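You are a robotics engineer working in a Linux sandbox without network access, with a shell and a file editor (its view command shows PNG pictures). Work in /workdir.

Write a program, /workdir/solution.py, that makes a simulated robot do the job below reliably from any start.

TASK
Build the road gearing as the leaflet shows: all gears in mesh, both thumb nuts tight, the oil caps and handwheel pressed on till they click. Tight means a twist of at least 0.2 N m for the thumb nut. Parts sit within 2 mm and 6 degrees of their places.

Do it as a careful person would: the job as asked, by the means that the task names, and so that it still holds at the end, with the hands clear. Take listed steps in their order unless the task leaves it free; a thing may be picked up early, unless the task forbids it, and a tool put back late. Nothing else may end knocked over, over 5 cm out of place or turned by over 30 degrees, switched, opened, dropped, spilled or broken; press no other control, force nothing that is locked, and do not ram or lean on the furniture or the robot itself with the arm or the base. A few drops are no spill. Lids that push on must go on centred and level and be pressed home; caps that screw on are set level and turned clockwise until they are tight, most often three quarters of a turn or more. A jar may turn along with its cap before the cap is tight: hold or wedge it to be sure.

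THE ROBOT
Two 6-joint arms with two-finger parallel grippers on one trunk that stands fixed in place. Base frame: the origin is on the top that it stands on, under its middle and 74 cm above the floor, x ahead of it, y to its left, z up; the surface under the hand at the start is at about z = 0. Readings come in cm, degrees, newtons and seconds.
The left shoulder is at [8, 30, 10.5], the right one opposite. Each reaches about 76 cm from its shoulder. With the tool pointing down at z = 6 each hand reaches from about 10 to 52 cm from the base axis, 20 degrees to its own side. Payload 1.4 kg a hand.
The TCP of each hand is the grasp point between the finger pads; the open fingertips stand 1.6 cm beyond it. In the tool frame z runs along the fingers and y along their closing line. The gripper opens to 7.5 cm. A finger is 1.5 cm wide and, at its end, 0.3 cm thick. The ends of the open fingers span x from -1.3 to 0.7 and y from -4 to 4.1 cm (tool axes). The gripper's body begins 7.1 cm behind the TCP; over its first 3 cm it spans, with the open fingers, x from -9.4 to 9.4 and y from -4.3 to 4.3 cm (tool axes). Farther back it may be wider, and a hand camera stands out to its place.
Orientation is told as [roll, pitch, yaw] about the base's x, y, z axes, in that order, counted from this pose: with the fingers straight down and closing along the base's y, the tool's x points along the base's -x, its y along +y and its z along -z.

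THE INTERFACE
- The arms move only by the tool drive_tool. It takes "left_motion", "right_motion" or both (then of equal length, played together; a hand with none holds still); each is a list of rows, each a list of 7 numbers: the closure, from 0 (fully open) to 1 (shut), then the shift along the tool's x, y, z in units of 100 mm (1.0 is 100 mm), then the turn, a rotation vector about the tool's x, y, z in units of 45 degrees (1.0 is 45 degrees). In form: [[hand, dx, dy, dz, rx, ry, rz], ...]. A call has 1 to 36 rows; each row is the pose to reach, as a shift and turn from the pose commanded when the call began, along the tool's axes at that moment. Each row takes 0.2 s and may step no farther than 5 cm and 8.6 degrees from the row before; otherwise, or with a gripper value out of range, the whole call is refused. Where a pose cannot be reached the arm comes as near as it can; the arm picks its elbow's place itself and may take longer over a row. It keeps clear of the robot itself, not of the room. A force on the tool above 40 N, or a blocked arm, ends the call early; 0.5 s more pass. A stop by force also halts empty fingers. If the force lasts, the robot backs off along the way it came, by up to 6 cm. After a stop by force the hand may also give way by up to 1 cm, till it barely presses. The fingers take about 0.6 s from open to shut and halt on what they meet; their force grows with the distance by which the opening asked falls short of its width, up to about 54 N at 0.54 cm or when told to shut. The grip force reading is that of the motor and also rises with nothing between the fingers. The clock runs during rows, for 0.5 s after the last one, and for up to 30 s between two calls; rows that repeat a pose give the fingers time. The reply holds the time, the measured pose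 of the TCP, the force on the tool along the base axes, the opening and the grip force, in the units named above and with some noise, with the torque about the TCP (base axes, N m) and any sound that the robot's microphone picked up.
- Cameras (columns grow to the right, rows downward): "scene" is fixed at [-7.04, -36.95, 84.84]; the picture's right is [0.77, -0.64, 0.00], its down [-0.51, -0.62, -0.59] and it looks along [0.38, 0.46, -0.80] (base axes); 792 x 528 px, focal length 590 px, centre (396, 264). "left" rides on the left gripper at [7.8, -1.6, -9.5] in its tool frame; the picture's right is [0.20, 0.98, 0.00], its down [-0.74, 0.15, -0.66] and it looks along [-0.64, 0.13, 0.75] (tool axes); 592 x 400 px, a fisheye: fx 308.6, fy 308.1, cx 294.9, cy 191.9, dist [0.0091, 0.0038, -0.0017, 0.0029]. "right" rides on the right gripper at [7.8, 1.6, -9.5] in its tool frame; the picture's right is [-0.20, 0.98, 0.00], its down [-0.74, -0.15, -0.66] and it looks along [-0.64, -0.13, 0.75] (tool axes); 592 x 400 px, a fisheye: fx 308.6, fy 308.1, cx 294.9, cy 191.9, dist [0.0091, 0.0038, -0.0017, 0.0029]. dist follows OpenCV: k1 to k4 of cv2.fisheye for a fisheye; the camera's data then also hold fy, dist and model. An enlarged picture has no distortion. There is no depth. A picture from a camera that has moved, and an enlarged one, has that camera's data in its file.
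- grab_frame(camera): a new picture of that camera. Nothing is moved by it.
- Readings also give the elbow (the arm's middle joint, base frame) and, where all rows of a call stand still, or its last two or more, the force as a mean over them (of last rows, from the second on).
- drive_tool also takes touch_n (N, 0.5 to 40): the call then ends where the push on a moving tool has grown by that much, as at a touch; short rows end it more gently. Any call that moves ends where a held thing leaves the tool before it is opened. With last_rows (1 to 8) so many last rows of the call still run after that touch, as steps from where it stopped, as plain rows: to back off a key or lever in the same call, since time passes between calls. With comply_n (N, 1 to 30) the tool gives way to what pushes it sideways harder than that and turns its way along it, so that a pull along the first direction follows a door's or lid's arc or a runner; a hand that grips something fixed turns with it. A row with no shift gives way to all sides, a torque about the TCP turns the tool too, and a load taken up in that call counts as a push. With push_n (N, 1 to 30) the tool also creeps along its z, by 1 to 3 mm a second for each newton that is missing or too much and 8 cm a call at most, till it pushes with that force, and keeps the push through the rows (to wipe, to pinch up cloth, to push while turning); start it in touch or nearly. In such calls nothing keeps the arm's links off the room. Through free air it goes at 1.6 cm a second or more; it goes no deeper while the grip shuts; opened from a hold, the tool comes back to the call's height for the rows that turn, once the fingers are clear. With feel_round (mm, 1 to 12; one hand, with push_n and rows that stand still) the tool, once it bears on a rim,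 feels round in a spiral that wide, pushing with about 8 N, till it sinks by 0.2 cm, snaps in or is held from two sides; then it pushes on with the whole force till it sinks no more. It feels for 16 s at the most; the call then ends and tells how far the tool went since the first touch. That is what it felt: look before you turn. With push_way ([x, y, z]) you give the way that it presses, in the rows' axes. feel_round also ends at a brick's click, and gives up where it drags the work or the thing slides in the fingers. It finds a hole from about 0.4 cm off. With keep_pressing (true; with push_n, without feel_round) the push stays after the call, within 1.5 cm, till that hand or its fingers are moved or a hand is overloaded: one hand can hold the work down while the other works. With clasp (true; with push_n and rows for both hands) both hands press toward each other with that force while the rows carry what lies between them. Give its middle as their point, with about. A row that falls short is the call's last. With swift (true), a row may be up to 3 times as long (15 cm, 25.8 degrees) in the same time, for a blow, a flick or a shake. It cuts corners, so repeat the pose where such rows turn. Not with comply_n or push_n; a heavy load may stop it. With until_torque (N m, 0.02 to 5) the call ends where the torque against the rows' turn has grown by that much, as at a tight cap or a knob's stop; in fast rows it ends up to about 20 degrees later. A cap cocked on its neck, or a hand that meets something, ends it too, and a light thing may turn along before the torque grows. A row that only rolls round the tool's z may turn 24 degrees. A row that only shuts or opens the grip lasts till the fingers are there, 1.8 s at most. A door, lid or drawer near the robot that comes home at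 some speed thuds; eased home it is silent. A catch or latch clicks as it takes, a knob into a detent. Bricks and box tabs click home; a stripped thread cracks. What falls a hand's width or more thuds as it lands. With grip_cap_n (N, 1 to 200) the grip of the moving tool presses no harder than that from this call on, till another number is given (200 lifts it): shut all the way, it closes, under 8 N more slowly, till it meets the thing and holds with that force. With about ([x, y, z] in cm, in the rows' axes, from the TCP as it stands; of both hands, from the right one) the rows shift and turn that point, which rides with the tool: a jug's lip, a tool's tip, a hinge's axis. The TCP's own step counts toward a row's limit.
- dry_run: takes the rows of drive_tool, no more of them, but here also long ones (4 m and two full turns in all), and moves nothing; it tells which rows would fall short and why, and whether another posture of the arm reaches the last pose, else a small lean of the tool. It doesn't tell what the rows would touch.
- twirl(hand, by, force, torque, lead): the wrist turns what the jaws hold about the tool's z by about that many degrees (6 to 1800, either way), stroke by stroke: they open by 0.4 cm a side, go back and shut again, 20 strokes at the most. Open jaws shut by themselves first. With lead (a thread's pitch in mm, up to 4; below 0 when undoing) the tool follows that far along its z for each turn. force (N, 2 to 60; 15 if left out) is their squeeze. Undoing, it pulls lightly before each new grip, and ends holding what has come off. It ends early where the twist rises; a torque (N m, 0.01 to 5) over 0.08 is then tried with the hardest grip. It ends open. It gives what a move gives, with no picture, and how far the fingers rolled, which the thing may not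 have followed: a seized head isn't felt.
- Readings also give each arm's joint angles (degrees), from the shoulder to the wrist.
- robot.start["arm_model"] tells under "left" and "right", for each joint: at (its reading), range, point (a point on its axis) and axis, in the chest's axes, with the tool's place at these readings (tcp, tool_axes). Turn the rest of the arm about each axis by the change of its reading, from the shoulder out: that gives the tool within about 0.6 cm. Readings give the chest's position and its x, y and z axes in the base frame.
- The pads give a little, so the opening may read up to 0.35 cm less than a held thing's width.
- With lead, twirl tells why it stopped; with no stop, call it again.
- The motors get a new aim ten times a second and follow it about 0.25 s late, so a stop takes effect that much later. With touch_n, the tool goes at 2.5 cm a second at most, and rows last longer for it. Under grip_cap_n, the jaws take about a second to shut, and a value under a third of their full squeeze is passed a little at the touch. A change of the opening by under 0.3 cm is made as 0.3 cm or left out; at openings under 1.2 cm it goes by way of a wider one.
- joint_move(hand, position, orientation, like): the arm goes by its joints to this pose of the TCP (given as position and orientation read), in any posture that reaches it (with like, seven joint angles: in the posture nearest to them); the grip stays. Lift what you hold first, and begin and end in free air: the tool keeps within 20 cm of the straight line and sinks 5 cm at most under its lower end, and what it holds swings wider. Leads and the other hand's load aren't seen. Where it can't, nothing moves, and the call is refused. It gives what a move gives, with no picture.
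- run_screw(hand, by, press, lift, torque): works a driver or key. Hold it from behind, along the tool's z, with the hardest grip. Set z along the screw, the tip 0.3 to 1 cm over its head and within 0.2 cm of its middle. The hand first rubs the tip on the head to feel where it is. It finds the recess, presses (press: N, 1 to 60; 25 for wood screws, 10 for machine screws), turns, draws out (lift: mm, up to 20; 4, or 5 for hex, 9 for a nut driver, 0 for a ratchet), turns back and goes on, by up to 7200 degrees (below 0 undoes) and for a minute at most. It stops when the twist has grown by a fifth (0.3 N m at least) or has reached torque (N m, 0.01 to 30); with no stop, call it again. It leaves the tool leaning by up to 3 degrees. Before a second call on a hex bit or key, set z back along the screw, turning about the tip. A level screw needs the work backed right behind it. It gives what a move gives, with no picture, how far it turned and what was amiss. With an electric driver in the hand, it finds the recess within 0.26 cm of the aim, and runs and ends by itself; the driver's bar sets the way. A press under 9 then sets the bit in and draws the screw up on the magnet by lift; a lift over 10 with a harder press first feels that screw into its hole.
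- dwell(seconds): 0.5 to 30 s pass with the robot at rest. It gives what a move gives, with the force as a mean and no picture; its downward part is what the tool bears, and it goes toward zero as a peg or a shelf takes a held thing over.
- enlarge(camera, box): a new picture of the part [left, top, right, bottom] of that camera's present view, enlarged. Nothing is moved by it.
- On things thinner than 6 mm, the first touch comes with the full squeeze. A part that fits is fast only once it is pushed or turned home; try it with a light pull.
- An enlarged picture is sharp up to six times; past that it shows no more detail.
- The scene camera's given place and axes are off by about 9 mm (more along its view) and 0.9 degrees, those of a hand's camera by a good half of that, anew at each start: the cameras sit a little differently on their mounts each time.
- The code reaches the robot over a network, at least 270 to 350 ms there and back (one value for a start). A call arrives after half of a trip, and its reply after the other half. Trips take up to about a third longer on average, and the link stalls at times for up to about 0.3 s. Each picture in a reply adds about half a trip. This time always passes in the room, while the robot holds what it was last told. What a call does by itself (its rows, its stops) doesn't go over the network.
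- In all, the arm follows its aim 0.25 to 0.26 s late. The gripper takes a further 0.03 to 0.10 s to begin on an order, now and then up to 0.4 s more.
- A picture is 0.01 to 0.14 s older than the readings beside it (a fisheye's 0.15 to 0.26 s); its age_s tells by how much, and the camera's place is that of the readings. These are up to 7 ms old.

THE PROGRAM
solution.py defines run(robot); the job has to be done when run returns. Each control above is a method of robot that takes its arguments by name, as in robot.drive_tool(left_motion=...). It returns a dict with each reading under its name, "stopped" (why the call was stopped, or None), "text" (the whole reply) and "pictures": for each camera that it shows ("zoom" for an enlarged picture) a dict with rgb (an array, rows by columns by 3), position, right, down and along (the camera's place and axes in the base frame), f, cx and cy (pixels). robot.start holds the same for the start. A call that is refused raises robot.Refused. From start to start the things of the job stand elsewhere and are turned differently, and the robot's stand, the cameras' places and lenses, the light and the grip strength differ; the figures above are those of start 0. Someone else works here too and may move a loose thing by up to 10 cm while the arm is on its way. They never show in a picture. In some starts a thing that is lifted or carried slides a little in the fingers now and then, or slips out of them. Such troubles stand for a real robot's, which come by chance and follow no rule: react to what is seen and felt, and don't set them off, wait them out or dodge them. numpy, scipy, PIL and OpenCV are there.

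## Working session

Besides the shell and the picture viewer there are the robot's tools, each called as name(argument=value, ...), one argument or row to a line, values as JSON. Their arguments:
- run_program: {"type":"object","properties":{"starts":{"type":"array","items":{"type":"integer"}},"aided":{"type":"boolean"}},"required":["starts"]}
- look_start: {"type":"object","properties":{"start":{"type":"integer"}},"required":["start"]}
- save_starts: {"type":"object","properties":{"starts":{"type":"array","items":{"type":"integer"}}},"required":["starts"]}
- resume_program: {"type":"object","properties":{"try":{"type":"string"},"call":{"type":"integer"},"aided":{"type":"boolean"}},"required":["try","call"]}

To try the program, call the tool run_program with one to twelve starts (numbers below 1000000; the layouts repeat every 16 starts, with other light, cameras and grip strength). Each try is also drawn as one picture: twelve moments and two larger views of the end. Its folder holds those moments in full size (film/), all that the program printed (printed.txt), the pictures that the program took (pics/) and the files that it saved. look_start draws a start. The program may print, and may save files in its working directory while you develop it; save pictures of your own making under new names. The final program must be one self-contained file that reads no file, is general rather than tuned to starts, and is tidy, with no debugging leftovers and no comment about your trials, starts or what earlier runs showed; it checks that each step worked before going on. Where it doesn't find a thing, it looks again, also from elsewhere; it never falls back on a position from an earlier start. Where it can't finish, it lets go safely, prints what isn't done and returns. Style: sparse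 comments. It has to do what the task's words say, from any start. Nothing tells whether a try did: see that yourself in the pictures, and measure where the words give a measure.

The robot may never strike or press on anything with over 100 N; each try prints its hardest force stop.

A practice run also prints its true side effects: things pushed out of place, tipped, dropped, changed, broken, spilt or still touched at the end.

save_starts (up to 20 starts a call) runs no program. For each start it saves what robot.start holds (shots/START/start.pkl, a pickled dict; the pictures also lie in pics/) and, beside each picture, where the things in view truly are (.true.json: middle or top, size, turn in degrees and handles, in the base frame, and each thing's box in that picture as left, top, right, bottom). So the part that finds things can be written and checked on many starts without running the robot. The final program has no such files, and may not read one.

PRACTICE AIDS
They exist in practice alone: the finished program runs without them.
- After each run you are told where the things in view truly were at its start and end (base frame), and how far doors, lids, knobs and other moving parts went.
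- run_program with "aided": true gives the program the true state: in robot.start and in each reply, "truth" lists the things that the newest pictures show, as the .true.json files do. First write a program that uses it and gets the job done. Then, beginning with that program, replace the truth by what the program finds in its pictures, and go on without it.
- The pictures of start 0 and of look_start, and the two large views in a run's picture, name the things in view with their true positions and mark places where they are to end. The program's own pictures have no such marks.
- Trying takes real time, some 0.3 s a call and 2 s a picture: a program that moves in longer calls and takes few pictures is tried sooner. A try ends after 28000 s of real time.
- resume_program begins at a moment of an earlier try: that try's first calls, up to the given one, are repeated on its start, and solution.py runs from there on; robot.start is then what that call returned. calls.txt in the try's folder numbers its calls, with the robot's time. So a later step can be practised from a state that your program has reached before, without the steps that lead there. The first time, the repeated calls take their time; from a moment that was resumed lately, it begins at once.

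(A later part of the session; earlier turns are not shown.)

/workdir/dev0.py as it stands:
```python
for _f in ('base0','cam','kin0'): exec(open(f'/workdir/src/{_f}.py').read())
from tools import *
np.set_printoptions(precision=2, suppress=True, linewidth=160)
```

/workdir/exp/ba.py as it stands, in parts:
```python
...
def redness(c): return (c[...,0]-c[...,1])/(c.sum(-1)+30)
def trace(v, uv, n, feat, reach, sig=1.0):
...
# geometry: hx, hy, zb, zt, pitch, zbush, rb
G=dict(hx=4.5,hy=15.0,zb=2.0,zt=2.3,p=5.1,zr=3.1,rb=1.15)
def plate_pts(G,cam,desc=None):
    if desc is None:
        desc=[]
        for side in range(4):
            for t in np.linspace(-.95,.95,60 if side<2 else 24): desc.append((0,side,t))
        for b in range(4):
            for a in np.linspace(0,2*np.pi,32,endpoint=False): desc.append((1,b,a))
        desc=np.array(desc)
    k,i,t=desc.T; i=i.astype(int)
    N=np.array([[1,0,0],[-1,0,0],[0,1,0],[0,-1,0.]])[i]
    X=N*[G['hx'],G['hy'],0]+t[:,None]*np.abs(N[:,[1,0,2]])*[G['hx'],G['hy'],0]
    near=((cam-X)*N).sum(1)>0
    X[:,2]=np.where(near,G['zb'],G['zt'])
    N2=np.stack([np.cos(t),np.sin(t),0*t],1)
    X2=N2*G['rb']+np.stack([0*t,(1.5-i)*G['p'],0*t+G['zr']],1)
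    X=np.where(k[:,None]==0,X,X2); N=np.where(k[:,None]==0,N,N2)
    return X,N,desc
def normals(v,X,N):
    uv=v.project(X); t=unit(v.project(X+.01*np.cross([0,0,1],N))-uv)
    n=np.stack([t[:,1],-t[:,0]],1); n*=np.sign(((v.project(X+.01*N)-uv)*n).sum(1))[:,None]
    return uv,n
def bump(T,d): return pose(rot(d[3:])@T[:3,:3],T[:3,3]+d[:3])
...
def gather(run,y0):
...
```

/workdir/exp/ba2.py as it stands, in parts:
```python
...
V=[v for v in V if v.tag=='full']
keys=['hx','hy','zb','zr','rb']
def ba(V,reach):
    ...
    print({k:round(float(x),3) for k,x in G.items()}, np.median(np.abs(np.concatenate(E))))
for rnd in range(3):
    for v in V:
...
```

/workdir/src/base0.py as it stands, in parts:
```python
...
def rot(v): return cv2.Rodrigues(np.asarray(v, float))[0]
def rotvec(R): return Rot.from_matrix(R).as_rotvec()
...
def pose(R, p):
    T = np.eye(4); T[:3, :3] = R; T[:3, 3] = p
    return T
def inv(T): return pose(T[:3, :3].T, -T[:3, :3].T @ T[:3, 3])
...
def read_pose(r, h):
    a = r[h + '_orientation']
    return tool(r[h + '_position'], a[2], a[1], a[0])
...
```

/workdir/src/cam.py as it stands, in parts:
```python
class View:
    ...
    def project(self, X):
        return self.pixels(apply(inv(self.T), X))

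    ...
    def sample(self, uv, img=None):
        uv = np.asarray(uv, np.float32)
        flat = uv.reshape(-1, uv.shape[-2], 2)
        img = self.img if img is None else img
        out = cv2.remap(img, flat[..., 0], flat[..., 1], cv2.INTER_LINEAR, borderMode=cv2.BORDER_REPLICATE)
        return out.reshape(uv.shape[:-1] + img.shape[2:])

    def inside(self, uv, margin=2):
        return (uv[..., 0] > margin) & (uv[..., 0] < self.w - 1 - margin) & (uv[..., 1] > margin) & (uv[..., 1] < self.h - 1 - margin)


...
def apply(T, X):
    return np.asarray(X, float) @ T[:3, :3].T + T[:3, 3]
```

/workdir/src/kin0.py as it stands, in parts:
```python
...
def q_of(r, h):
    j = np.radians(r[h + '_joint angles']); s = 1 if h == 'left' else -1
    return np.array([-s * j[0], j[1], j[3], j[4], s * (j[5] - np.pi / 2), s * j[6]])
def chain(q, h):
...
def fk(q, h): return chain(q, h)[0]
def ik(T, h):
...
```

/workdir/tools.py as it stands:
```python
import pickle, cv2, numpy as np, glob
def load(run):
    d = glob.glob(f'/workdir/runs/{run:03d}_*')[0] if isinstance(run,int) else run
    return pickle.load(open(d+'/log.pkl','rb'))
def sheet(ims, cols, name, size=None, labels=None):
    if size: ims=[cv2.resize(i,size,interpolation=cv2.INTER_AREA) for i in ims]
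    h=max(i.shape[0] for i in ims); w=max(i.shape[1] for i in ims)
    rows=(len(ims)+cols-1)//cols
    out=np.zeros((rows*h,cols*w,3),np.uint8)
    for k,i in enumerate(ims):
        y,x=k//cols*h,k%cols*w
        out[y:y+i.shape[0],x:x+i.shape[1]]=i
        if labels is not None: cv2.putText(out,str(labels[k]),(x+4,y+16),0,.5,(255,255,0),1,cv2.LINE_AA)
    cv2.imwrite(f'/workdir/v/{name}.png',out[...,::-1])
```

```bash
cd /workdir; sed -i "s/G=dict(hx=4.5,hy=15.0,zb=2.0,zt=2.3,p=5.1,zr=3.1,rb=1.15)/G=dict(hx=4.58,hy=15.4,zb=1.9,zt=2.3,p=5.1,zr=3.2,rb=1.18,oy=.5,ox=0)/; s/np.stack(\[0\*t,(1.5-i)\*G\['p'\],/np.stack([0*t+G['ox'],(1.5-i)*G['p']+G['oy'],/" exp/ba.py; sed -i "s/keys=\['hx','hy','zb','zr','rb'\]/keys=['hx','hy','zb','zr','rb','ox','oy']/; s/for rnd in range(3)/for rnd in range(2)/" exp/ba2.py; ./py exp/ba2.py
```

```text
{'hx': 4.572, 'hy': 14.934, 'zb': 1.804, 'zt': 2.3, 'p': 5.1, 'zr': 3.247, 'rb': 1.183, 'oy': 0.511, 'ox': 0.024} 0.13292480951993796
{'hx': 4.573, 'hy': 14.931, 'zb': 1.831, 'zt': 2.3, 'p': 5.1, 'zr': 3.262, 'rb': 1.186, 'oy': 0.503, 'ox': 0.023} 0.12324103458067068
{'hx': 4.574, 'hy': 14.931, 'zb': 1.84, 'zt': 2.3, 'p': 5.1, 'zr': 3.268, 'rb': 1.186, 'oy': 0.501, 'ox': 0.023} 0.12045754114326045
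{'hx': 4.574, 'hy': 14.932, 'zb': 1.849, 'zt': 2.3, 'p': 5.1, 'zr': 3.275, 'rb': 1.185, 'oy': 0.499, 'ox': 0.022} 0.11657715313804377
{'hx': 4.572, 'hy': 14.929, 'zb': 1.826, 'zt': 2.3, 'p': 5.1, 'zr': 3.256, 'rb': 1.187, 'oy': 0.507, 'ox': 0.023} 0.12577230645071208
{'hx': 4.574, 'hy': 14.931, 'zb': 1.838, 'zt': 2.3, 'p': 5.1, 'zr': 3.264, 'rb': 1.186, 'oy': 0.503, 'ox': 0.023} 0.12303744432699543
{'hx': 4.574, 'hy': 14.931, 'zb': 1.845, 'zt': 2.3, 'p': 5.1, 'zr': 3.269, 'rb': 1.186, 'oy': 0.501, 'ox': 0.023} 0.12064944103820391
{'hx': 4.575, 'hy': 14.931, 'zb': 1.853, 'zt': 2.3, 'p': 5.1, 'zr': 3.275, 'rb': 1.185, 'oy': 0.5, 'ox': 0.022} 0.11696330856337024
left full 252 0.14 [ 1.04 -0.09  0.1 ] [ 3.89  0.31 -2.67]
left full 286 0.13 [ 0.01  0.51 -0.2 ] [ 3.51  1.28 -2.33]
left full 222 0.18 [ 0.37  0.56 -0.09] [ 2.21  1.42 -2.5 ]
left full 124 0.1 [ 7.43 -0.7   1.04] [ 2.16 17.23 -3.06]
left full 260 0.11 [-0.03  0.39  0.06] [ 2.87  1.   -2.8 ]
left full 270 0.12 [ 0.73  0.51 -0.34] [ 3.31  0.84 -3.05]
left full 264 0.13 [ 0.04  0.7  -0.47] [ 3.32  0.2  -1.95]
left full 243 0.09 [0.79 0.98 0.16] [ 3.13 -0.38 -2.4 ]
left full 266 0.09 [ 0.12  0.11 -0.67] [ 3.19  0.03 -3.06]
left full 282 0.1 [ 0.78  1.04 -0.21] [ 4.11 -0.18 -2.43]
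left full 283 0.17 [ 0.98  1.12 -0.22] [ 4.22 -0.16 -2.19]
left full 260 0.13 [-0.08  0.28  0.12] [ 1.72  1.39 -2.78]
right full 259 0.13 [-0.95  0.47 -1.33] [ 1.88 -0.76 -0.17]
right full 255 0.17 [-0.59  1.1  -0.68] [ 0.81 -2.79 -0.22]
right full 260 0.11 [-0.28 -0.15 -1.22] [ 0.71 -0.44  0.08]
right full 221 0.09 [-0.28 -0.   -1.47] [ 0.55 -1.6   0.32]
right full 274 0.12 [-0.23  0.91 -1.34] [ 0.67 -1.37 -0.32]
right full 254 0.16 [-0.97  0.83 -1.08] [ 1.68 -1.8  -0.05]
right full 131 0.11 [-0.03  0.83 -1.27] [ 0.68 -1.8  -0.02]
right full 253 0.16 [-0.33  0.99 -0.95] [ 0.79 -2.1  -0.45]
right full 142 0.09 [-0.05  0.72 -1.51] [ 0.63 -1.61 -0.36]
right full 282 0.14 [-0.37  1.11 -1.15] [ 0.94 -1.8  -0.39]
right full 245 0.11 [-0.09  0.19 -1.05] [ 0.62 -0.6  -0.14]
right full 283 0.14 [-0.33  1.03 -1.35] [ 0.92 -2.04 -0.08]
```

```bash
cd /workdir; sed -i "s/^G=dict.*/G=dict(hx=4.574,hy=14.93,zb=1.85,zt=2.3,p=5.1,zr=3.275,rb=1.185,oy=.5,ox=0)/" exp/ba.py; cat > exp/kfit.py <<'EOF'
from ba import *
import os
def info(v):
    desc,p,n,e=v.m; T=v.T; X=plate_pts(G,T[:3,3],desc)[0]
    def res(d):
        v.T=bump(T,d); return ((v.project(X)-p)*n).sum(1)
    e0=res(np.zeros(6)); A=np.stack([(res(d*1e-4)-e0)/1e-4 for d in np.eye(6)],1); v.T=T
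    w=1/(1+(e0/.3)**2); return A.T@(A*w[:,None])
if not os.path.exists('v/kd.pkl'):
    D={}
    for s,y0 in ((0,9.4),(4,-.6),(5,4.4),(7,9.4)):
        V=gather(f'runs/007_start{s}',y0); out=[]
        moves=[e for e in load(f'runs/007_start{s}') if e[0]=='move']
        for v in V:
            if v.tag!='full': continue
            i=[k for k,e in enumerate(moves) if e[3]['t']==v.r['t']][0]
            prev=[e for e in moves[:i] if e[1]==v.h_][-1]
            out.append(dict(h=v.h_,T=v.B@v.T,read=v.read,r=v.r,cmd=v.cmd,prev=prev[3],n=len(v.m[3]),med=np.median(np.abs(v.m[3])),H=info(v),rings=(v.m[0][:,0]==1).sum()))
        D[s]=out
    pickle.dump(D,open('v/kd.pkl','wb'))
D=pickle.load(open('v/kd.pkl','rb'))
def torque(q,h):
    T,P,A=chain(q,h)
    ms=[(1.3,(P[1]+P[2])/2,2),(1.0,(P[2]+P[3])/2,3),(.4,P[3],4),(.4,P[4],5),(.75,apply(T,[-4.0,0,-10]),6)]
    t=np.zeros(6)
    for m,c,k in ms:
        t[:k]+=np.cross(A[:k],c-P[:k])[:,2]*-9.81*m/100
    return t
for s in D:
  for h in ('left','right'):
    S=[d for d in D[s] if d['h']==h and d['n']>200 and d['rings']>50]
    Tc=[inv(read_pose(d['r'],h))@d['read'] for d in S]
    Tc=pose(Rot.from_matrix([t[:3,:3] for t in Tc]).mean().as_matrix(),np.mean([t[:3,3] for t in Tc],0))
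    for d in S:
        d['q']=ik(d['read']@inv(Tc),h); d['tau']=torque(d['q'],h); d['dir']=np.sign(d['q']-q_of(d['prev'],h))
    def model(x,d):
        q=d['q']+x[:6]+x[12:18]*d['tau']+x[18:24]*d['dir']+x[28:34]*np.tanh(d['tau']/.05)
        T=fk(q,h)@pose(rot(x[9:12]),x[6:9])@Tc
        return pose(rot([0,0,x[27]]),x[24:27])@T
    def err(x):
        return np.array([np.r_[(M:=model(x,d))[:3,3]-d['T'][:3,3],rotvec(M[:3,:3]@d['T'][:3,:3].T)] for d in S])
    for name,(c,b,g) in dict(off=(0,0,0),comp=(1,0,0),back=(1,1,0),gsign=(1,0,1)).items():
        pri=np.r_[[.05]*6,[.5]*3,[.006]*3,[.02*c+1e-9]*6,[.01*b+1e-9]*6,[.5]*3,1e-9,[.01*g+1e-9]*6]
        r=least_squares(lambda y:np.r_[(err(y*pri)*[12,12,12,250,250,250]).ravel(),y],np.zeros(34),loss='soft_l1'); x=r.x*pri
        e=err(x); 
        print(s,h,name,len(S),'rms',e[:,:3].std(0),np.degrees(e[:,3:]).std(0))
        if name in('back','gsign'): print('    off',np.degrees(x[:6]),'mnt',x[6:9],np.degrees(x[9:12]),'cmp',np.degrees(x[13:18]),'bl',np.degrees(x[18:24]+x[28:34]),'w',x[24:27])
print(Tc.round(4).tolist())
EOF
./py exp/kfit.py
```

```text
0 left off 27 rms [0.16 0.09 0.22] [0.2  0.65 0.12]
0 left comp 27 rms [0.16 0.09 0.22] [0.19 0.66 0.12]
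0 left back 27 rms [0.16 0.09 0.22] [0.19 0.66 0.1 ]
    off [-0.18 -0.68  0.17  2.25  1.52 -2.81] mnt [ 0.27 -0.41 -0.26] [ 0.09 -0.02  0.04] cmp [ 0.03  0.11  0.18 -0.22  0.  ] bl [-0.05 -0.01  0.01 -0.02 -0.02  0.  ] w [ 0.96 -0.49 -0.33]
0 left gsign 27 rms [0.14 0.09 0.22] [0.21 0.55 0.12]
    off [-0.08 -0.14 -0.68  2.21  1.48 -2.91] mnt [ 0.25 -0.41 -0.23] [0.09 0.02 0.04] cmp [ 0.06  0.3  -0.03 -0.94 -0.01] bl [-0.   -0.79 -0.03  0.07  0.16 -0.06] w [ 0.96 -0.53 -0.3 ]
0 right off 28 rms [0.11 0.09 0.19] [0.21 0.46 0.23]
0 right comp 28 rms [0.11 0.1  0.18] [0.2  0.46 0.23]
0 right back 28 rms [0.12 0.07 0.18] [0.22 0.46 0.21]
    off [-0.23 -0.63 -1.15 -0.87 -0.44  0.36] mnt [-0.57 -0.18  0.46] [0.76 0.24 0.  ] cmp [ 0.05  0.11  0.15 -0.03 -0.03] bl [-0.09 -0.07 -0.15 -0.02 -0.03  0.01] w [-0.9   0.2  -1.13]
0 right gsign 28 rms [0.11 0.1  0.18] [0.19 0.45 0.22]
    off [-0.32 -0.59 -0.99 -0.75 -0.44  0.45] mnt [-0.58 -0.17  0.56] [ 0.72  0.24 -0.  ] cmp [ 0.06  0.05 -0.15 -0.48 -0.02] bl [-0.   -0.02 -0.04  0.16  0.1  -0.13] w [-0.94  0.2  -1.11]
4 left off 27 rms [0.17 0.11 0.23] [0.16 0.72 0.12]
4 left comp 27 rms [0.17 0.11 0.22] [0.2  0.7  0.13]
4 left back 27 rms [0.16 0.1  0.22] [0.21 0.66 0.11]
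    off [-0.45 -0.74 -2.33  1.06  2.82 -1.59] mnt [-0.1  -0.17 -0.6 ] [0.05 0.02 0.03] cmp [ 0.06  0.33 -0.1   0.43  0.02] bl [-0.15 -0.06 -0.04 -0.12 -0.08  0.08] w [-0.22 -0.5  -0.69]
4 left gsign 27 rms [0.17 0.11 0.22] [0.21 0.68 0.13]
    off [-0.37 -0.65 -1.95  0.91  2.8  -1.71] mnt [-0.1  -0.18 -0.56] [0.03 0.02 0.03] cmp [ 0.06  0.3   0.05 -0.01 -0.01] bl [-0.   -0.19 -0.06  0.08  0.13 -0.04] w [-0.22 -0.55 -0.63]
4 right off 29 rms [0.14 0.06 0.22] [0.37 0.62 0.22]
4 right comp 29 rms [0.14 0.06 0.22] [0.36 0.64 0.22]
4 right back 29 rms [0.13 0.05 0.22] [0.35 0.63 0.15]
    off [ 0.41 -0.33 -0.31 -0.82 -3.   -3.94] mnt [-0.16  0.19 -0.14] [0.37 0.69 0.03] cmp [ 0.02  0.15 -0.45 -0.68  0.  ] bl [-0.17 -0.05 -0.02 -0.05 -0.05 -0.04] w [-0.62  0.21 -0.77]
4 right gsign 29 rms [0.14 0.06 0.22] [0.34 0.63 0.22]
    off [ 0.47 -0.57  0.49 -1.17 -3.01 -4.  ] mnt [-0.16  0.18 -0.07] [0.38 0.67 0.03] cmp [ 0.02  0.09 -0.44 -1.15 -0.02] bl [-0.    0.07  0.02  0.11  0.13 -0.12] w [-0.56  0.25 -0.55]
5 left off 26 rms [0.13 0.11 0.16] [0.3  0.48 0.11]
5 left comp 26 rms [0.13 0.11 0.15] [0.26 0.5  0.11]
5 left back 26 rms [0.13 0.08 0.16] [0.29 0.49 0.1 ]
    off [ 0.08 -0.37 -1.08  4.15 -0.12 -0.67] mnt [-0.27 -0.05 -0.56] [ 0.29 -0.48  0.01] cmp [ 0.05  0.22 -0.38 -0.58 -0.  ] bl [-0.11 -0.04 -0.11 -0.17 -0.07  0.07] w [ 1.12  0.03 -0.9 ]
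5 left gsign 26 rms [0.11 0.11 0.15] [0.3  0.45 0.12]
    off [ 0.18  0.18 -1.37  3.63 -0.14 -0.8 ] mnt [-0.27 -0.07 -0.51] [ 0.27 -0.51  0.01] cmp [ 0.07  0.34 -0.32 -0.15 -0.02] bl [-0.   -0.6  -0.05  0.2  -0.06 -0.11] w [ 1.07  0.04 -0.69]
5 right off 8 rms [0.07 0.07 0.12] [0.28 0.13 0.21]
5 right comp 8 rms [0.08 0.06 0.11] [0.32 0.1  0.21]
5 right back 8 rms [0.06 0.05 0.11] [0.29 0.1  0.18]
    off [ 0.48 -0.48  1.65  4.02 -1.93  1.86] mnt [-0.36  0.53  0.46] [ 0.22  0.39 -0.04] cmp [ 0.08 -0.12  0.3   0.09  0.  ] bl [-0.1  -0.    0.02 -0.08 -0.02  0.09] w [ 1.8   0.17 -0.62]
5 right gsign 8 rms [0.07 0.06 0.11] [0.3  0.08 0.22]
    off [ 0.69 -0.57  1.7   3.47 -1.85  1.66] mnt [-0.35  0.52  0.4 ] [ 0.29  0.4  -0.03] cmp [ 0.08 -0.03  0.86 -0.21  0.01] bl [ 0.   -0.02  0.06 -0.11  0.17  0.05] w [ 1.87  0.12 -0.47]
7 left off 30 rms [0.19 0.12 0.24] [0.44 0.76 0.15]
7 left comp 30 rms [0.19 0.12 0.24] [0.38 0.79 0.15]
7 left back 30 rms [0.19 0.11 0.24] [0.39 0.79 0.12]
    off [ 0.15 -0.18  0.62 -1.23  1.64 -0.81] mnt [ 0.48 -0.27  0.23] [-0.52 -0.08  0.02] cmp [ 0.   -0.1   0.22 -0.89  0.  ] bl [-0.06  0.01 -0.01 -0.06 -0.03  0.09] w [-1.04 -0.5  -0.45]
7 left gsign 30 rms [0.17 0.13 0.24] [0.39 0.76 0.15]
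    off [ 0.3   0.04 -0.1  -1.43  1.56 -0.99] mnt [ 0.47 -0.26  0.24] [-0.55 -0.07  0.02] cmp [ 0.04  0.09  0.02 -1.61 -0.01] bl [ 0.   -0.47 -0.    0.06  0.12 -0.04] w [-1.07 -0.54 -0.36]
7 right off 27 rms [0.12 0.08 0.2 ] [0.35 0.48 0.29]
7 right comp 27 rms [0.13 0.09 0.2 ] [0.33 0.49 0.28]
7 right back 27 rms [0.12 0.06 0.18] [0.35 0.47 0.26]
    off [-0.42  0.02 -1.08 -0.   -0.43 -1.  ] mnt [-0.54  0.04  0.34] [-0.15 -0.55  0.01] cmp [ 0.02  0.03  0.26 -0.3  -0.05] bl [-0.11  0.05 -0.18  0.03  0.01 -0.  ] w [-1.    0.   -1.31]
7 right gsign 27 rms [0.13 0.1  0.2 ] [0.31 0.47 0.28]
    off [-0.61 -0.1  -0.43  0.2  -0.45 -0.82] mnt [-0.57  0.07  0.48] [-0.23 -0.61  0.01] cmp [ 0.07 -0.16 -0.16 -0.73 -0.03] bl [-0.   -0.   -0.02  0.24  0.06 -0.16] w [-1.09 -0.   -1.27]
[[-0.2028, -0.7384, -0.6432, 7.7333], [0.9792, -0.1527, -0.1334, 1.6163], [0.0003, -0.6569, 0.754, -9.5431], [0.0, 0.0, 0.0, 1.0]]
```

```bash
cd /workdir; ./py - <<'EOF'
from dev0 import *
ims=[]
for s,k in ((0,1),(0,7),(4,3),(5,8),(7,2),(7,10)):
    P=[e[3] for e in load(f'runs/007_start{s}') if e[0]=='pic' and e[2]=='zoom']
    ims.append(P[k]['rgb'])
sheet(ims,3,'a',(500,500))
EOF
```

```text
(no output)
```

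View /workdir/v/a.png

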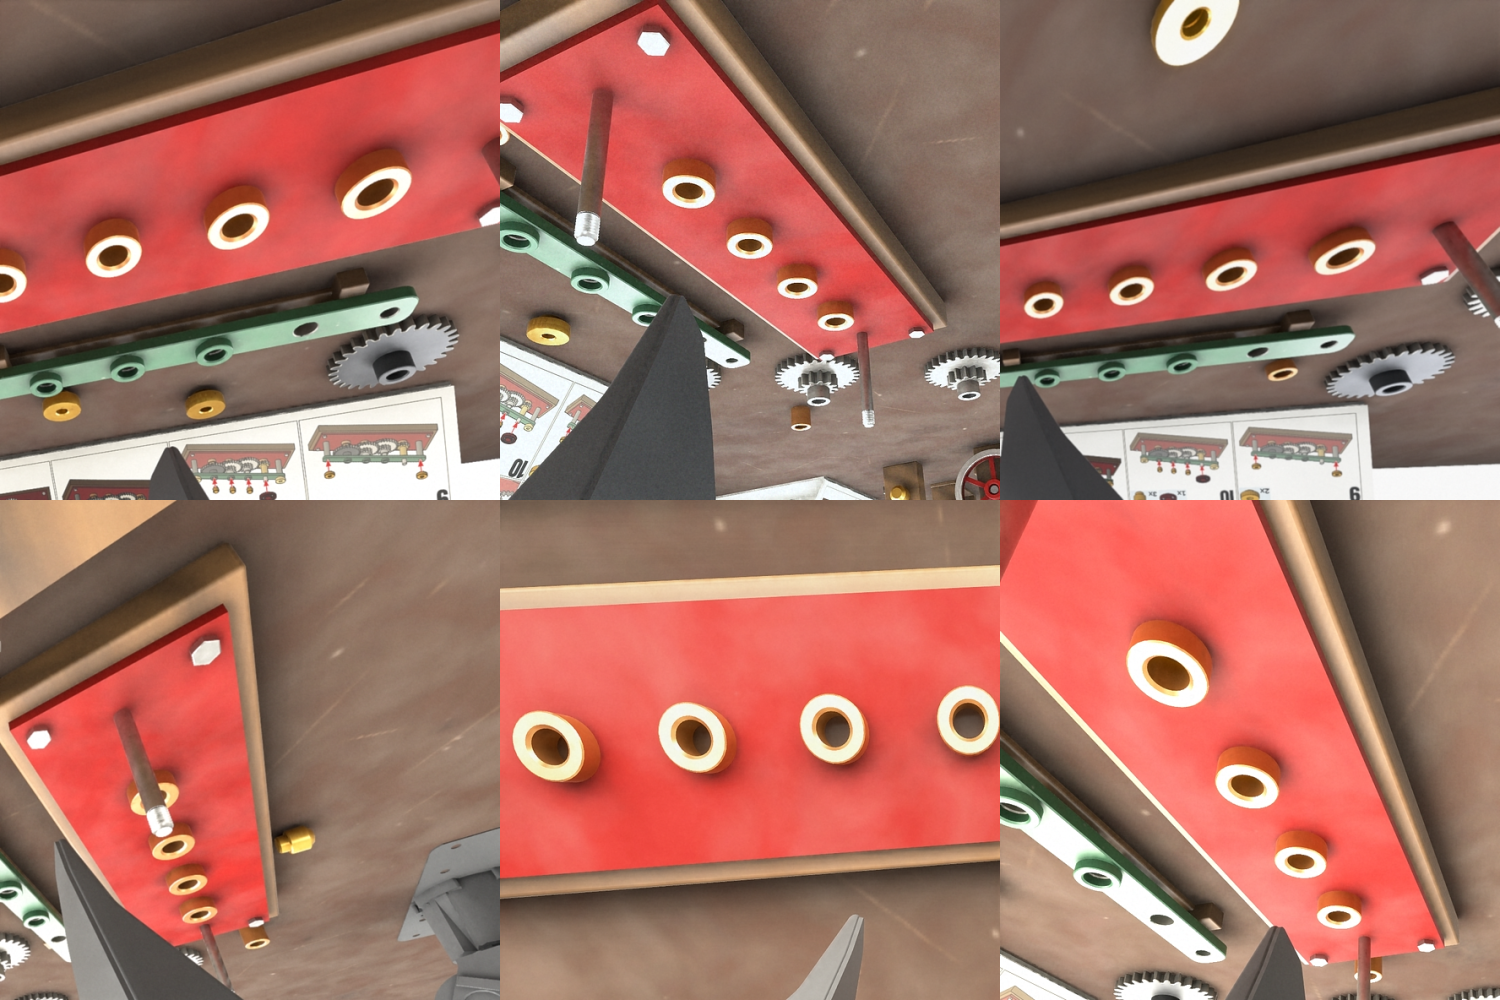

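```bash
cd /workdir; cat > exp/ba3.py <<'EOF'
from dev0 import *
from scipy.optimize import least_squares
from scipy.ndimage import gaussian_filter1d
from ba import trace, normals, bump, redness
import ba
G=dict(hx=4.574,hy=14.93,zb=1.85,zt=2.3,p=5.1,zr=3.275,rb=1.185,oy=.5,bx=3.75,by=14.1,bz=2.65,br=.5,sy=12.85,sz=10.,sr=.3,nb=0.)
DESC=np.array([(0,s,t) for s in range(4) for t in np.linspace(-.95,.95,60 if s<2 else 24)]+[(k,b,a) for k,m,n in ((1,4,32),(2,4,18),(3,2,12)) for b in range(m) for a in np.linspace(0,2*np.pi,n,endpoint=False)])
def pts(G,desc):
    k,i,t=desc.T; i=i.astype(int); o=0*t
    N=np.array([[1,0,0],[-1,0,0],[0,1,0],[0,-1,0.]])[i]
    X=N*[G['hx'],G['hy'],0]+t[:,None]*np.abs(N[:,[1,0,2]])*[G['hx'],G['hy'],0]; X[:,2]=G['zt']
    N2=np.stack([np.cos(t),np.sin(t),o],1)
    X1=N2*G['rb']+np.stack([o,(1.5-i)*G['p']+G['oy'],o+G['zr']],1)
    X2=N2*G['br']+np.stack([(i%2*2-1)*G['bx'],(i//2*2-1)*G['by'],o+G['bz']],1)
    X3=N2*G['sr']+np.stack([o,(i*2-1)*G['sy'],o+G['sz']],1)
    k=k[:,None]
    return np.where(k==0,X,np.where(k==1,X1,np.where(k==2,X2,X3))),np.where(k==0,N,N2)
def measure(v,G,reach,studs=False):
    desc=DESC; X,N=pts(G,desc); uv,n=normals(v,X,N); k=desc[:,0]
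    side=((v.project(X-[0,0,.45])-uv)*n).sum(1)
    o1,s1=trace(v,uv,n,lambda c:c[...,0]-1.3*c[...,1],reach); o2,s2=trace(v,uv,n,lambda c:c[...,0],reach); o3,s3=trace(v,uv,n,lambda c:c[...,1],reach)
    o=np.where(k>0,o3,np.where(side>0,o2,o1)); s=np.where(k>0,s3,np.where(side>0,s2,s1))
    ok=v.inside(uv,reach+2)&(s>np.where(k>0,12,6))&((k>0)|(side<0)|(side>1.5))&((k<3)|studs)
    out=v.sample((uv+(o+2.5)[:,None]*n)[None])[0]; ins=v.sample((uv+(o-2.5)[:,None]*n)[None])[0]
    ok&=(k==3)|(out[:,0]>out[:,2]*1.12)&np.where(k==0,redness(ins)>.15,ins[:,0]>100)
    return desc[ok],(uv+o[:,None]*n)[ok],n[ok]
def adjust(V,reach,keys,studs=False):
    M=[measure(v,G,reach,studs) for v in V]
    g0=np.array([G[k] for k in keys])
    for it in range(3):
        H=np.eye(len(keys))*1e-3; b=np.zeros(len(keys)); st=[]; E=[]
        for v,(desc,p,n) in zip(V,M):
            T=v.T
            def res(d,g):
                v.T=bump(T,d); GG=dict(G); GG.update(zip(keys,g))
                return ((v.project(pts(GG,desc)[0])-p)*n).sum(1)
            e=res(np.zeros(6),g0); E.append(e); v.m=(desc,p,n,e)
            A=np.stack([(res(d*1e-4,g0)-e)/1e-4 for d in np.eye(6)],1)
            B=np.stack([(res(np.zeros(6),g0+d*1e-4)-e)/1e-4 for d in np.eye(len(keys))],1)
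            v.T=T; w=1/(1+(e/(reach*.15))**2)
            Ai=np.linalg.inv(A.T@(A*w[:,None])+np.eye(6)*.01); C=A.T@(B*w[:,None]); a=A.T@(w*e); v.cov=Ai
            H+=B.T@(B*w[:,None])-C.T@Ai@C; b+=B.T@(w*e)-C.T@Ai@a; st.append((Ai,C,a))
        dg=-np.linalg.solve(H,b); g0=g0+dg
        for v,(Ai,C,a) in zip(V,st): v.T=bump(v.T,-Ai@(a+C@dg))
    G.update(zip(keys,g0))
    print({k:round(float(x),3) for k,x in G.items()}, np.median(np.abs(np.concatenate(E))).round(3))
if __name__=='__main__':
    VV={s:[v for v in ba.gather(f'runs/007_start{s}',y0)] for s,y0 in ((0,9.4),(4,-.6),(5,4.4),(7,9.4))}
    keys=['hx','hy','zr','rb','oy','bx','by','bz','br']
    good=lambda v:len(v.m[3])>200 and (v.m[0][:,0]==1).sum()>50
    for s in VV:
        VV[s]=[v for v in VV[s] if v.tag=='full' and good(v)]
        for h in ('left','right'):
            W=[v for v in VV[s] if v.h_==h]
            for re in (4,2,2): 
                import io,contextlib
                f=io.StringIO()
                with contextlib.redirect_stdout(f): adjust(W,re,keys)
            print(s,h,f.getvalue().strip())
    for s in VV:
        for v in VV[s]: del v.img
    pickle.dump(VV,open('v/vv.pkl','wb'))
EOF
./py exp/ba3.py
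```

```text
0 left {'hx': 4.587, 'hy': 14.954, 'zb': 1.85, 'zt': 2.3, 'p': 5.1, 'zr': 3.29, 'rb': 1.189, 'oy': 0.499, 'bx': 3.589, 'by': 13.952, 'bz': 2.687, 'br': 0.53, 'sy': 12.85, 'sz': 10.0, 'sr': 0.3, 'nb': 0.0} 0.105
0 right {'hx': 4.585, 'hy': 14.951, 'zb': 1.85, 'zt': 2.3, 'p': 5.1, 'zr': 3.292, 'rb': 1.181, 'oy': 0.488, 'bx': 3.586, 'by': 13.952, 'bz': 2.693, 'br': 0.522, 'sy': 12.85, 'sz': 10.0, 'sr': 0.3, 'nb': 0.0} 0.118
4 left {'hx': 4.584, 'hy': 14.948, 'zb': 1.85, 'zt': 2.3, 'p': 5.1, 'zr': 3.29, 'rb': 1.192, 'oy': 0.498, 'bx': 3.586, 'by': 13.95, 'bz': 2.688, 'br': 0.535, 'sy': 12.85, 'sz': 10.0, 'sr': 0.3, 'nb': 0.0} 0.108
4 right {'hx': 4.582, 'hy': 14.945, 'zb': 1.85, 'zt': 2.3, 'p': 5.1, 'zr': 3.287, 'rb': 1.179, 'oy': 0.491, 'bx': 3.584, 'by': 13.945, 'bz': 2.687, 'br': 0.525, 'sy': 12.85, 'sz': 10.0, 'sr': 0.3, 'nb': 0.0} 0.102
5 left {'hx': 4.587, 'hy': 14.96, 'zb': 1.85, 'zt': 2.3, 'p': 5.1, 'zr': 3.294, 'rb': 1.187, 'oy': 0.499, 'bx': 3.59, 'by': 13.957, 'bz': 2.687, 'br': 0.531, 'sy': 12.85, 'sz': 10.0, 'sr': 0.3, 'nb': 0.0} 0.102
5 right {'hx': 4.574, 'hy': 14.938, 'zb': 1.85, 'zt': 2.3, 'p': 5.1, 'zr': 3.261, 'rb': 1.185, 'oy': 0.499, 'bx': 3.582, 'by': 13.936, 'bz': 2.678, 'br': 0.533, 'sy': 12.85, 'sz': 10.0, 'sr': 0.3, 'nb': 0.0} 0.117
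7 left {'hx': 4.587, 'hy': 14.95, 'zb': 1.85, 'zt': 2.3, 'p': 5.1, 'zr': 3.288, 'rb': 1.181, 'oy': 0.493, 'bx': 3.589, 'by': 13.948, 'bz': 2.686, 'br': 0.524, 'sy': 12.85, 'sz': 10.0, 'sr': 0.3, 'nb': 0.0} 0.105
7 right {'hx': 4.585, 'hy': 14.946, 'zb': 1.85, 'zt': 2.3, 'p': 5.1, 'zr': 3.293, 'rb': 1.182, 'oy': 0.487, 'bx': 3.586, 'by': 13.948, 'bz': 2.696, 'br': 0.529, 'sy': 12.85, 'sz': 10.0, 'sr': 0.3, 'nb': 0.0} 0.113
```

```bash
cd /workdir; cat > exp/kfit2.py <<'EOF'
from ba3 import *
import ba3, io, contextlib
G.update(hx=4.585,hy=14.95,zr=3.29,rb=1.185,oy=.495,bx=3.587,by=13.95,bz=2.69,br=.528)
VV=pickle.load(open('v/vv.pkl','rb'))
def torque(q,h):
    T,P,A=chain(q,h)
    ms=[(1.3,(P[1]+P[2])/2,2),(1.0,(P[2]+P[3])/2,3),(.4,P[3],4),(.4,P[4],5),(.75,apply(T,[-4.0,0,-10]),6)]
    t=np.zeros(6)
    for m,c,k in ms:
        t[:k]+=np.cross(A[:k],c-P[:k])[:,2]*-9.81*m/100
    return t
for s in VV:
  moves=[e for e in load(f'runs/007_start{s}') if e[0]=='move']
  for h in ('left','right'):
    S=[v for v in VV[s] if v.h_==h and np.median(np.abs(v.m[3]))<.2]
    if len(S)<15: continue
    Tc=[inv(read_pose(v.r,h))@v.read for v in S]
    Tc=pose(Rot.from_matrix([t[:3,:3] for t in Tc]).mean().as_matrix(),np.mean([t[:3,3] for t in Tc],0))
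    for v in S:
        i=[k for k,e in enumerate(moves) if e[3]['t']==v.r['t']][0]
        prev=[e for e in moves[:i] if e[1]==h][-1][3]
        v.q=ik(v.read@inv(Tc),h); v.tau=torque(v.q,h); v.dir=np.sign(v.q-q_of(prev,h)); v.W=v.B@v.T
    def model(x,v):
        q=v.q+x[:6]+x[12:18]*v.tau+x[18:24]*v.dir+x[28:34]*np.tanh(v.tau/.05)+x[34:40]*(v.q-[0,.3,1.5,1,0,0])
        T=fk(q,h)@pose(rot(x[9:12]),x[6:9])@Tc
        return pose(rot([0,0,x[27]]),x[24:27])@T
    def err(x):
        return np.array([np.r_[(M:=model(x,v))[:3,3]-v.W[:3,3],rotvec(M[:3,:3]@v.W[:3,:3].T)] for v in S])
    print('meas sd',np.median([np.sqrt(np.diag(v.cov))*.17*[1,1,1,57,57,57] for v in S],0))
    for name,(c,b,g,k) in dict(off=(0,0,0,0),all=(1,1,1,1)).items():
        pri=np.r_[[.05]*6,[.5]*3,[.006]*3,[.02*c+1e-9]*6,[.01*b+1e-9]*6,[.5]*3,1e-9,[.01*g+1e-9]*6,[.01*k+1e-9]*6]
        r=least_squares(lambda y:np.r_[(err(y*pri)*[20,20,20,400,400,400]).ravel(),y],np.zeros(40),loss='soft_l1'); x=r.x*pri
        e=err(x); 
        print(s,h,name,len(S),'rms',e[:,:3].std(0),np.degrees(e[:,3:]).std(0))
        print('    off',np.degrees(x[:6]),'mnt',x[6:9],np.degrees(x[9:12]),'w',x[24:27])
        if c: print('    cmp',np.degrees(x[13:18]),'bl',np.degrees(x[18:24]),'gs',np.degrees(x[28:34]),'gain%',x[34:40]*100)
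EOF
./py exp/kfit2.py
```

```text
meas sd [0.01 0.01 0.01 0.02 0.04 0.02]
0 left off 27 rms [0.08 0.06 0.08] [0.12 0.25 0.12]
    off [-0.34 -0.29  0.59  2.34  1.46 -2.65] mnt [ 0.3  -0.43 -0.34] [ 0.13 -0.02  0.04] w [ 1.03 -0.39 -0.33]
0 left all 27 rms [0.07 0.04 0.06] [0.1  0.26 0.07]
    off [-0.36 -0.11 -1.48  1.85  1.5  -2.6 ] mnt [ 0.31 -0.42 -0.38] [ 0.15 -0.01  0.04] w [ 1.08 -0.43 -0.19]
    cmp [-0.01  0.55  0.38 -0.04  0.01] bl [-0.11  0.02  0.05  0.04 -0.01 -0.02] gs [-0.   -0.14 -0.05  0.02 -0.02  0.03] gain% [ 0.06  0.58 -0.92  0.09 -0.33  0.01]
meas sd [0.02 0.01 0.02 0.02 0.05 0.02]
0 right off 27 rms [0.09 0.08 0.1 ] [0.16 0.21 0.17]
    off [-0.2   0.33 -1.16 -0.66 -0.33  0.23] mnt [-0.52 -0.16  0.62] [0.68 0.21 0.  ] w [-0.92 -0.07 -0.87]
0 right all 27 rms [0.08 0.04 0.09] [0.14 0.21 0.13]
    off [ 0.03  0.1   1.39 -1.48 -0.39  0.16] mnt [-0.55 -0.17  0.47] [0.64 0.17 0.  ] w [-0.88 -0.03 -0.76]
    cmp [ 0.01 -0.35  0.47 -0.38 -0.01] bl [-0.11 -0.06 -0.11  0.01 -0.06 -0.03] gs [ 0.    0.    0.05  0.16  0.13 -0.07] gain% [-0.22  0.26  0.1  -0.08  0.74  0.07]
meas sd [0.02 0.01 0.01 0.02 0.05 0.02]
4 left off 27 rms [0.12 0.08 0.1 ] [0.12 0.3  0.11]
    off [-0.59  0.   -0.86  1.09  2.65 -1.48] mnt [-0.06 -0.15 -0.67] [0.08 0.01 0.02] w [-0.13 -0.37 -0.68]
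4 left all 27 rms [0.08 0.04 0.08] [0.15 0.25 0.1 ]
    off [-0.89 -0.07 -3.05  0.75  2.76 -1.28] mnt [-0.05 -0.14 -0.74] [0.09 0.09 0.02] w [-0.02 -0.38 -0.57]
    cmp [ 0.    0.56 -0.03  0.09  0.03] bl [-0.15 -0.03  0.01 -0.06 -0.02  0.04] gs [ 0.   -0.09 -0.08  0.01 -0.05  0.15] gain% [-0.23  0.3  -0.84 -0.32 -0.91  0.03]
meas sd [0.02 0.01 0.01 0.02 0.05 0.02]
4 right off 29 rms [0.08 0.05 0.11] [0.3  0.23 0.19]
    off [ 0.67 -0.03  0.14 -0.58 -2.92 -4.23] mnt [-0.14  0.17 -0.03] [0.33 0.7  0.03] w [-0.49  0.1  -0.66]
4 right all 29 rms [0.07 0.03 0.11] [0.25 0.22 0.12]
    off [ 0.67  0.12  2.04 -0.42 -2.91 -4.17] mnt [-0.14  0.16 -0.09] [0.32 0.69 0.03] w [-0.57  0.06 -0.62]
    cmp [-0.03 -0.37 -0.64 -0.61  0.06] bl [-0.14 -0.03  0.03  0.03 -0.07 -0.03] gs [-0.    0.23  0.07  0.17  0.19  0.36] gain% [-0.18  0.21  0.06 -1.93  0.94  0.04]
meas sd [0.02 0.01 0.01 0.02 0.05 0.02]
5 left off 26 rms [0.1  0.07 0.14] [0.24 0.27 0.1 ]
    off [-0.09  0.09  0.4   3.66 -0.22 -0.55] mnt [-0.24 -0.04 -0.61] [ 0.39 -0.51  0.01] w [ 1.21  0.14 -0.64]
5 left all 26 rms [0.08 0.04 0.11] [0.19 0.3  0.09]
    off [-0.21 -0.21 -1.1   3.08 -0.2  -0.35] mnt [-0.23 -0.01 -0.69] [ 0.3  -0.47  0.01] w [ 1.31  0.12 -0.53]
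    cmp [ 0.04  0.45  0.01  0.06 -0.01] bl [-0.13  0.03  0.02 -0.11 -0.01  0.02] gs [-0.   -0.1  -0.04  0.12 -0.15 -0.04] gain% [ 0.06  0.15 -0.97  0.5  -0.53  0.06]
meas sd [0.02 0.01 0.01 0.02 0.05 0.02]
7 left off 30 rms [0.08 0.07 0.14] [0.35 0.28 0.16]
    off [-0.01  0.05  0.44 -1.58  1.71 -0.67] mnt [ 0.56 -0.28  0.12] [-0.5  -0.15  0.02] w [-0.99 -0.45 -0.29]
7 left all 30 rms [0.08 0.05 0.13] [0.33 0.32 0.13]
    off [-0.18 -0.19 -1.63 -1.15  1.73 -0.57] mnt [ 0.58 -0.24  0.01] [-0.59 -0.11  0.02] w [-0.96 -0.47 -0.41]
    cmp [ 0.04  0.46 -0.49 -0.4  -0.02] bl [-0.1   0.    0.03  0.05 -0.    0.05] gs [ 0.    0.06 -0.06 -0.   -0.11 -0.12] gain% [-0.18 -0.02 -1.11 -1.76 -0.51 -0.02]
meas sd [0.02 0.01 0.02 0.02 0.05 0.02]
7 right off 27 rms [0.07 0.08 0.14] [0.3  0.18 0.23]
    off [-0.41  0.95 -1.75  0.35 -0.31 -1.09] mnt [-0.51  0.05  0.54] [-0.25 -0.62  0.01] w [-1.03 -0.32 -1.04]
7 right all 27 rms [0.05 0.05 0.13] [0.25 0.17 0.21]
    off [-0.3   0.55  2.15 -0.74 -0.38 -1.21] mnt [-0.53  0.04  0.37] [-0.29 -0.65  0.02] w [-0.93 -0.23 -0.89]
    cmp [ 0.01 -0.55  0.67 -0.34 -0.04] bl [-0.12 -0.01 -0.13  0.05 -0.03 -0.03] gs [-0.    0.02  0.07  0.19  0.12 -0.23] gain% [ 0.06  0.2   0.04 -0.01  0.95  0.14]
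```

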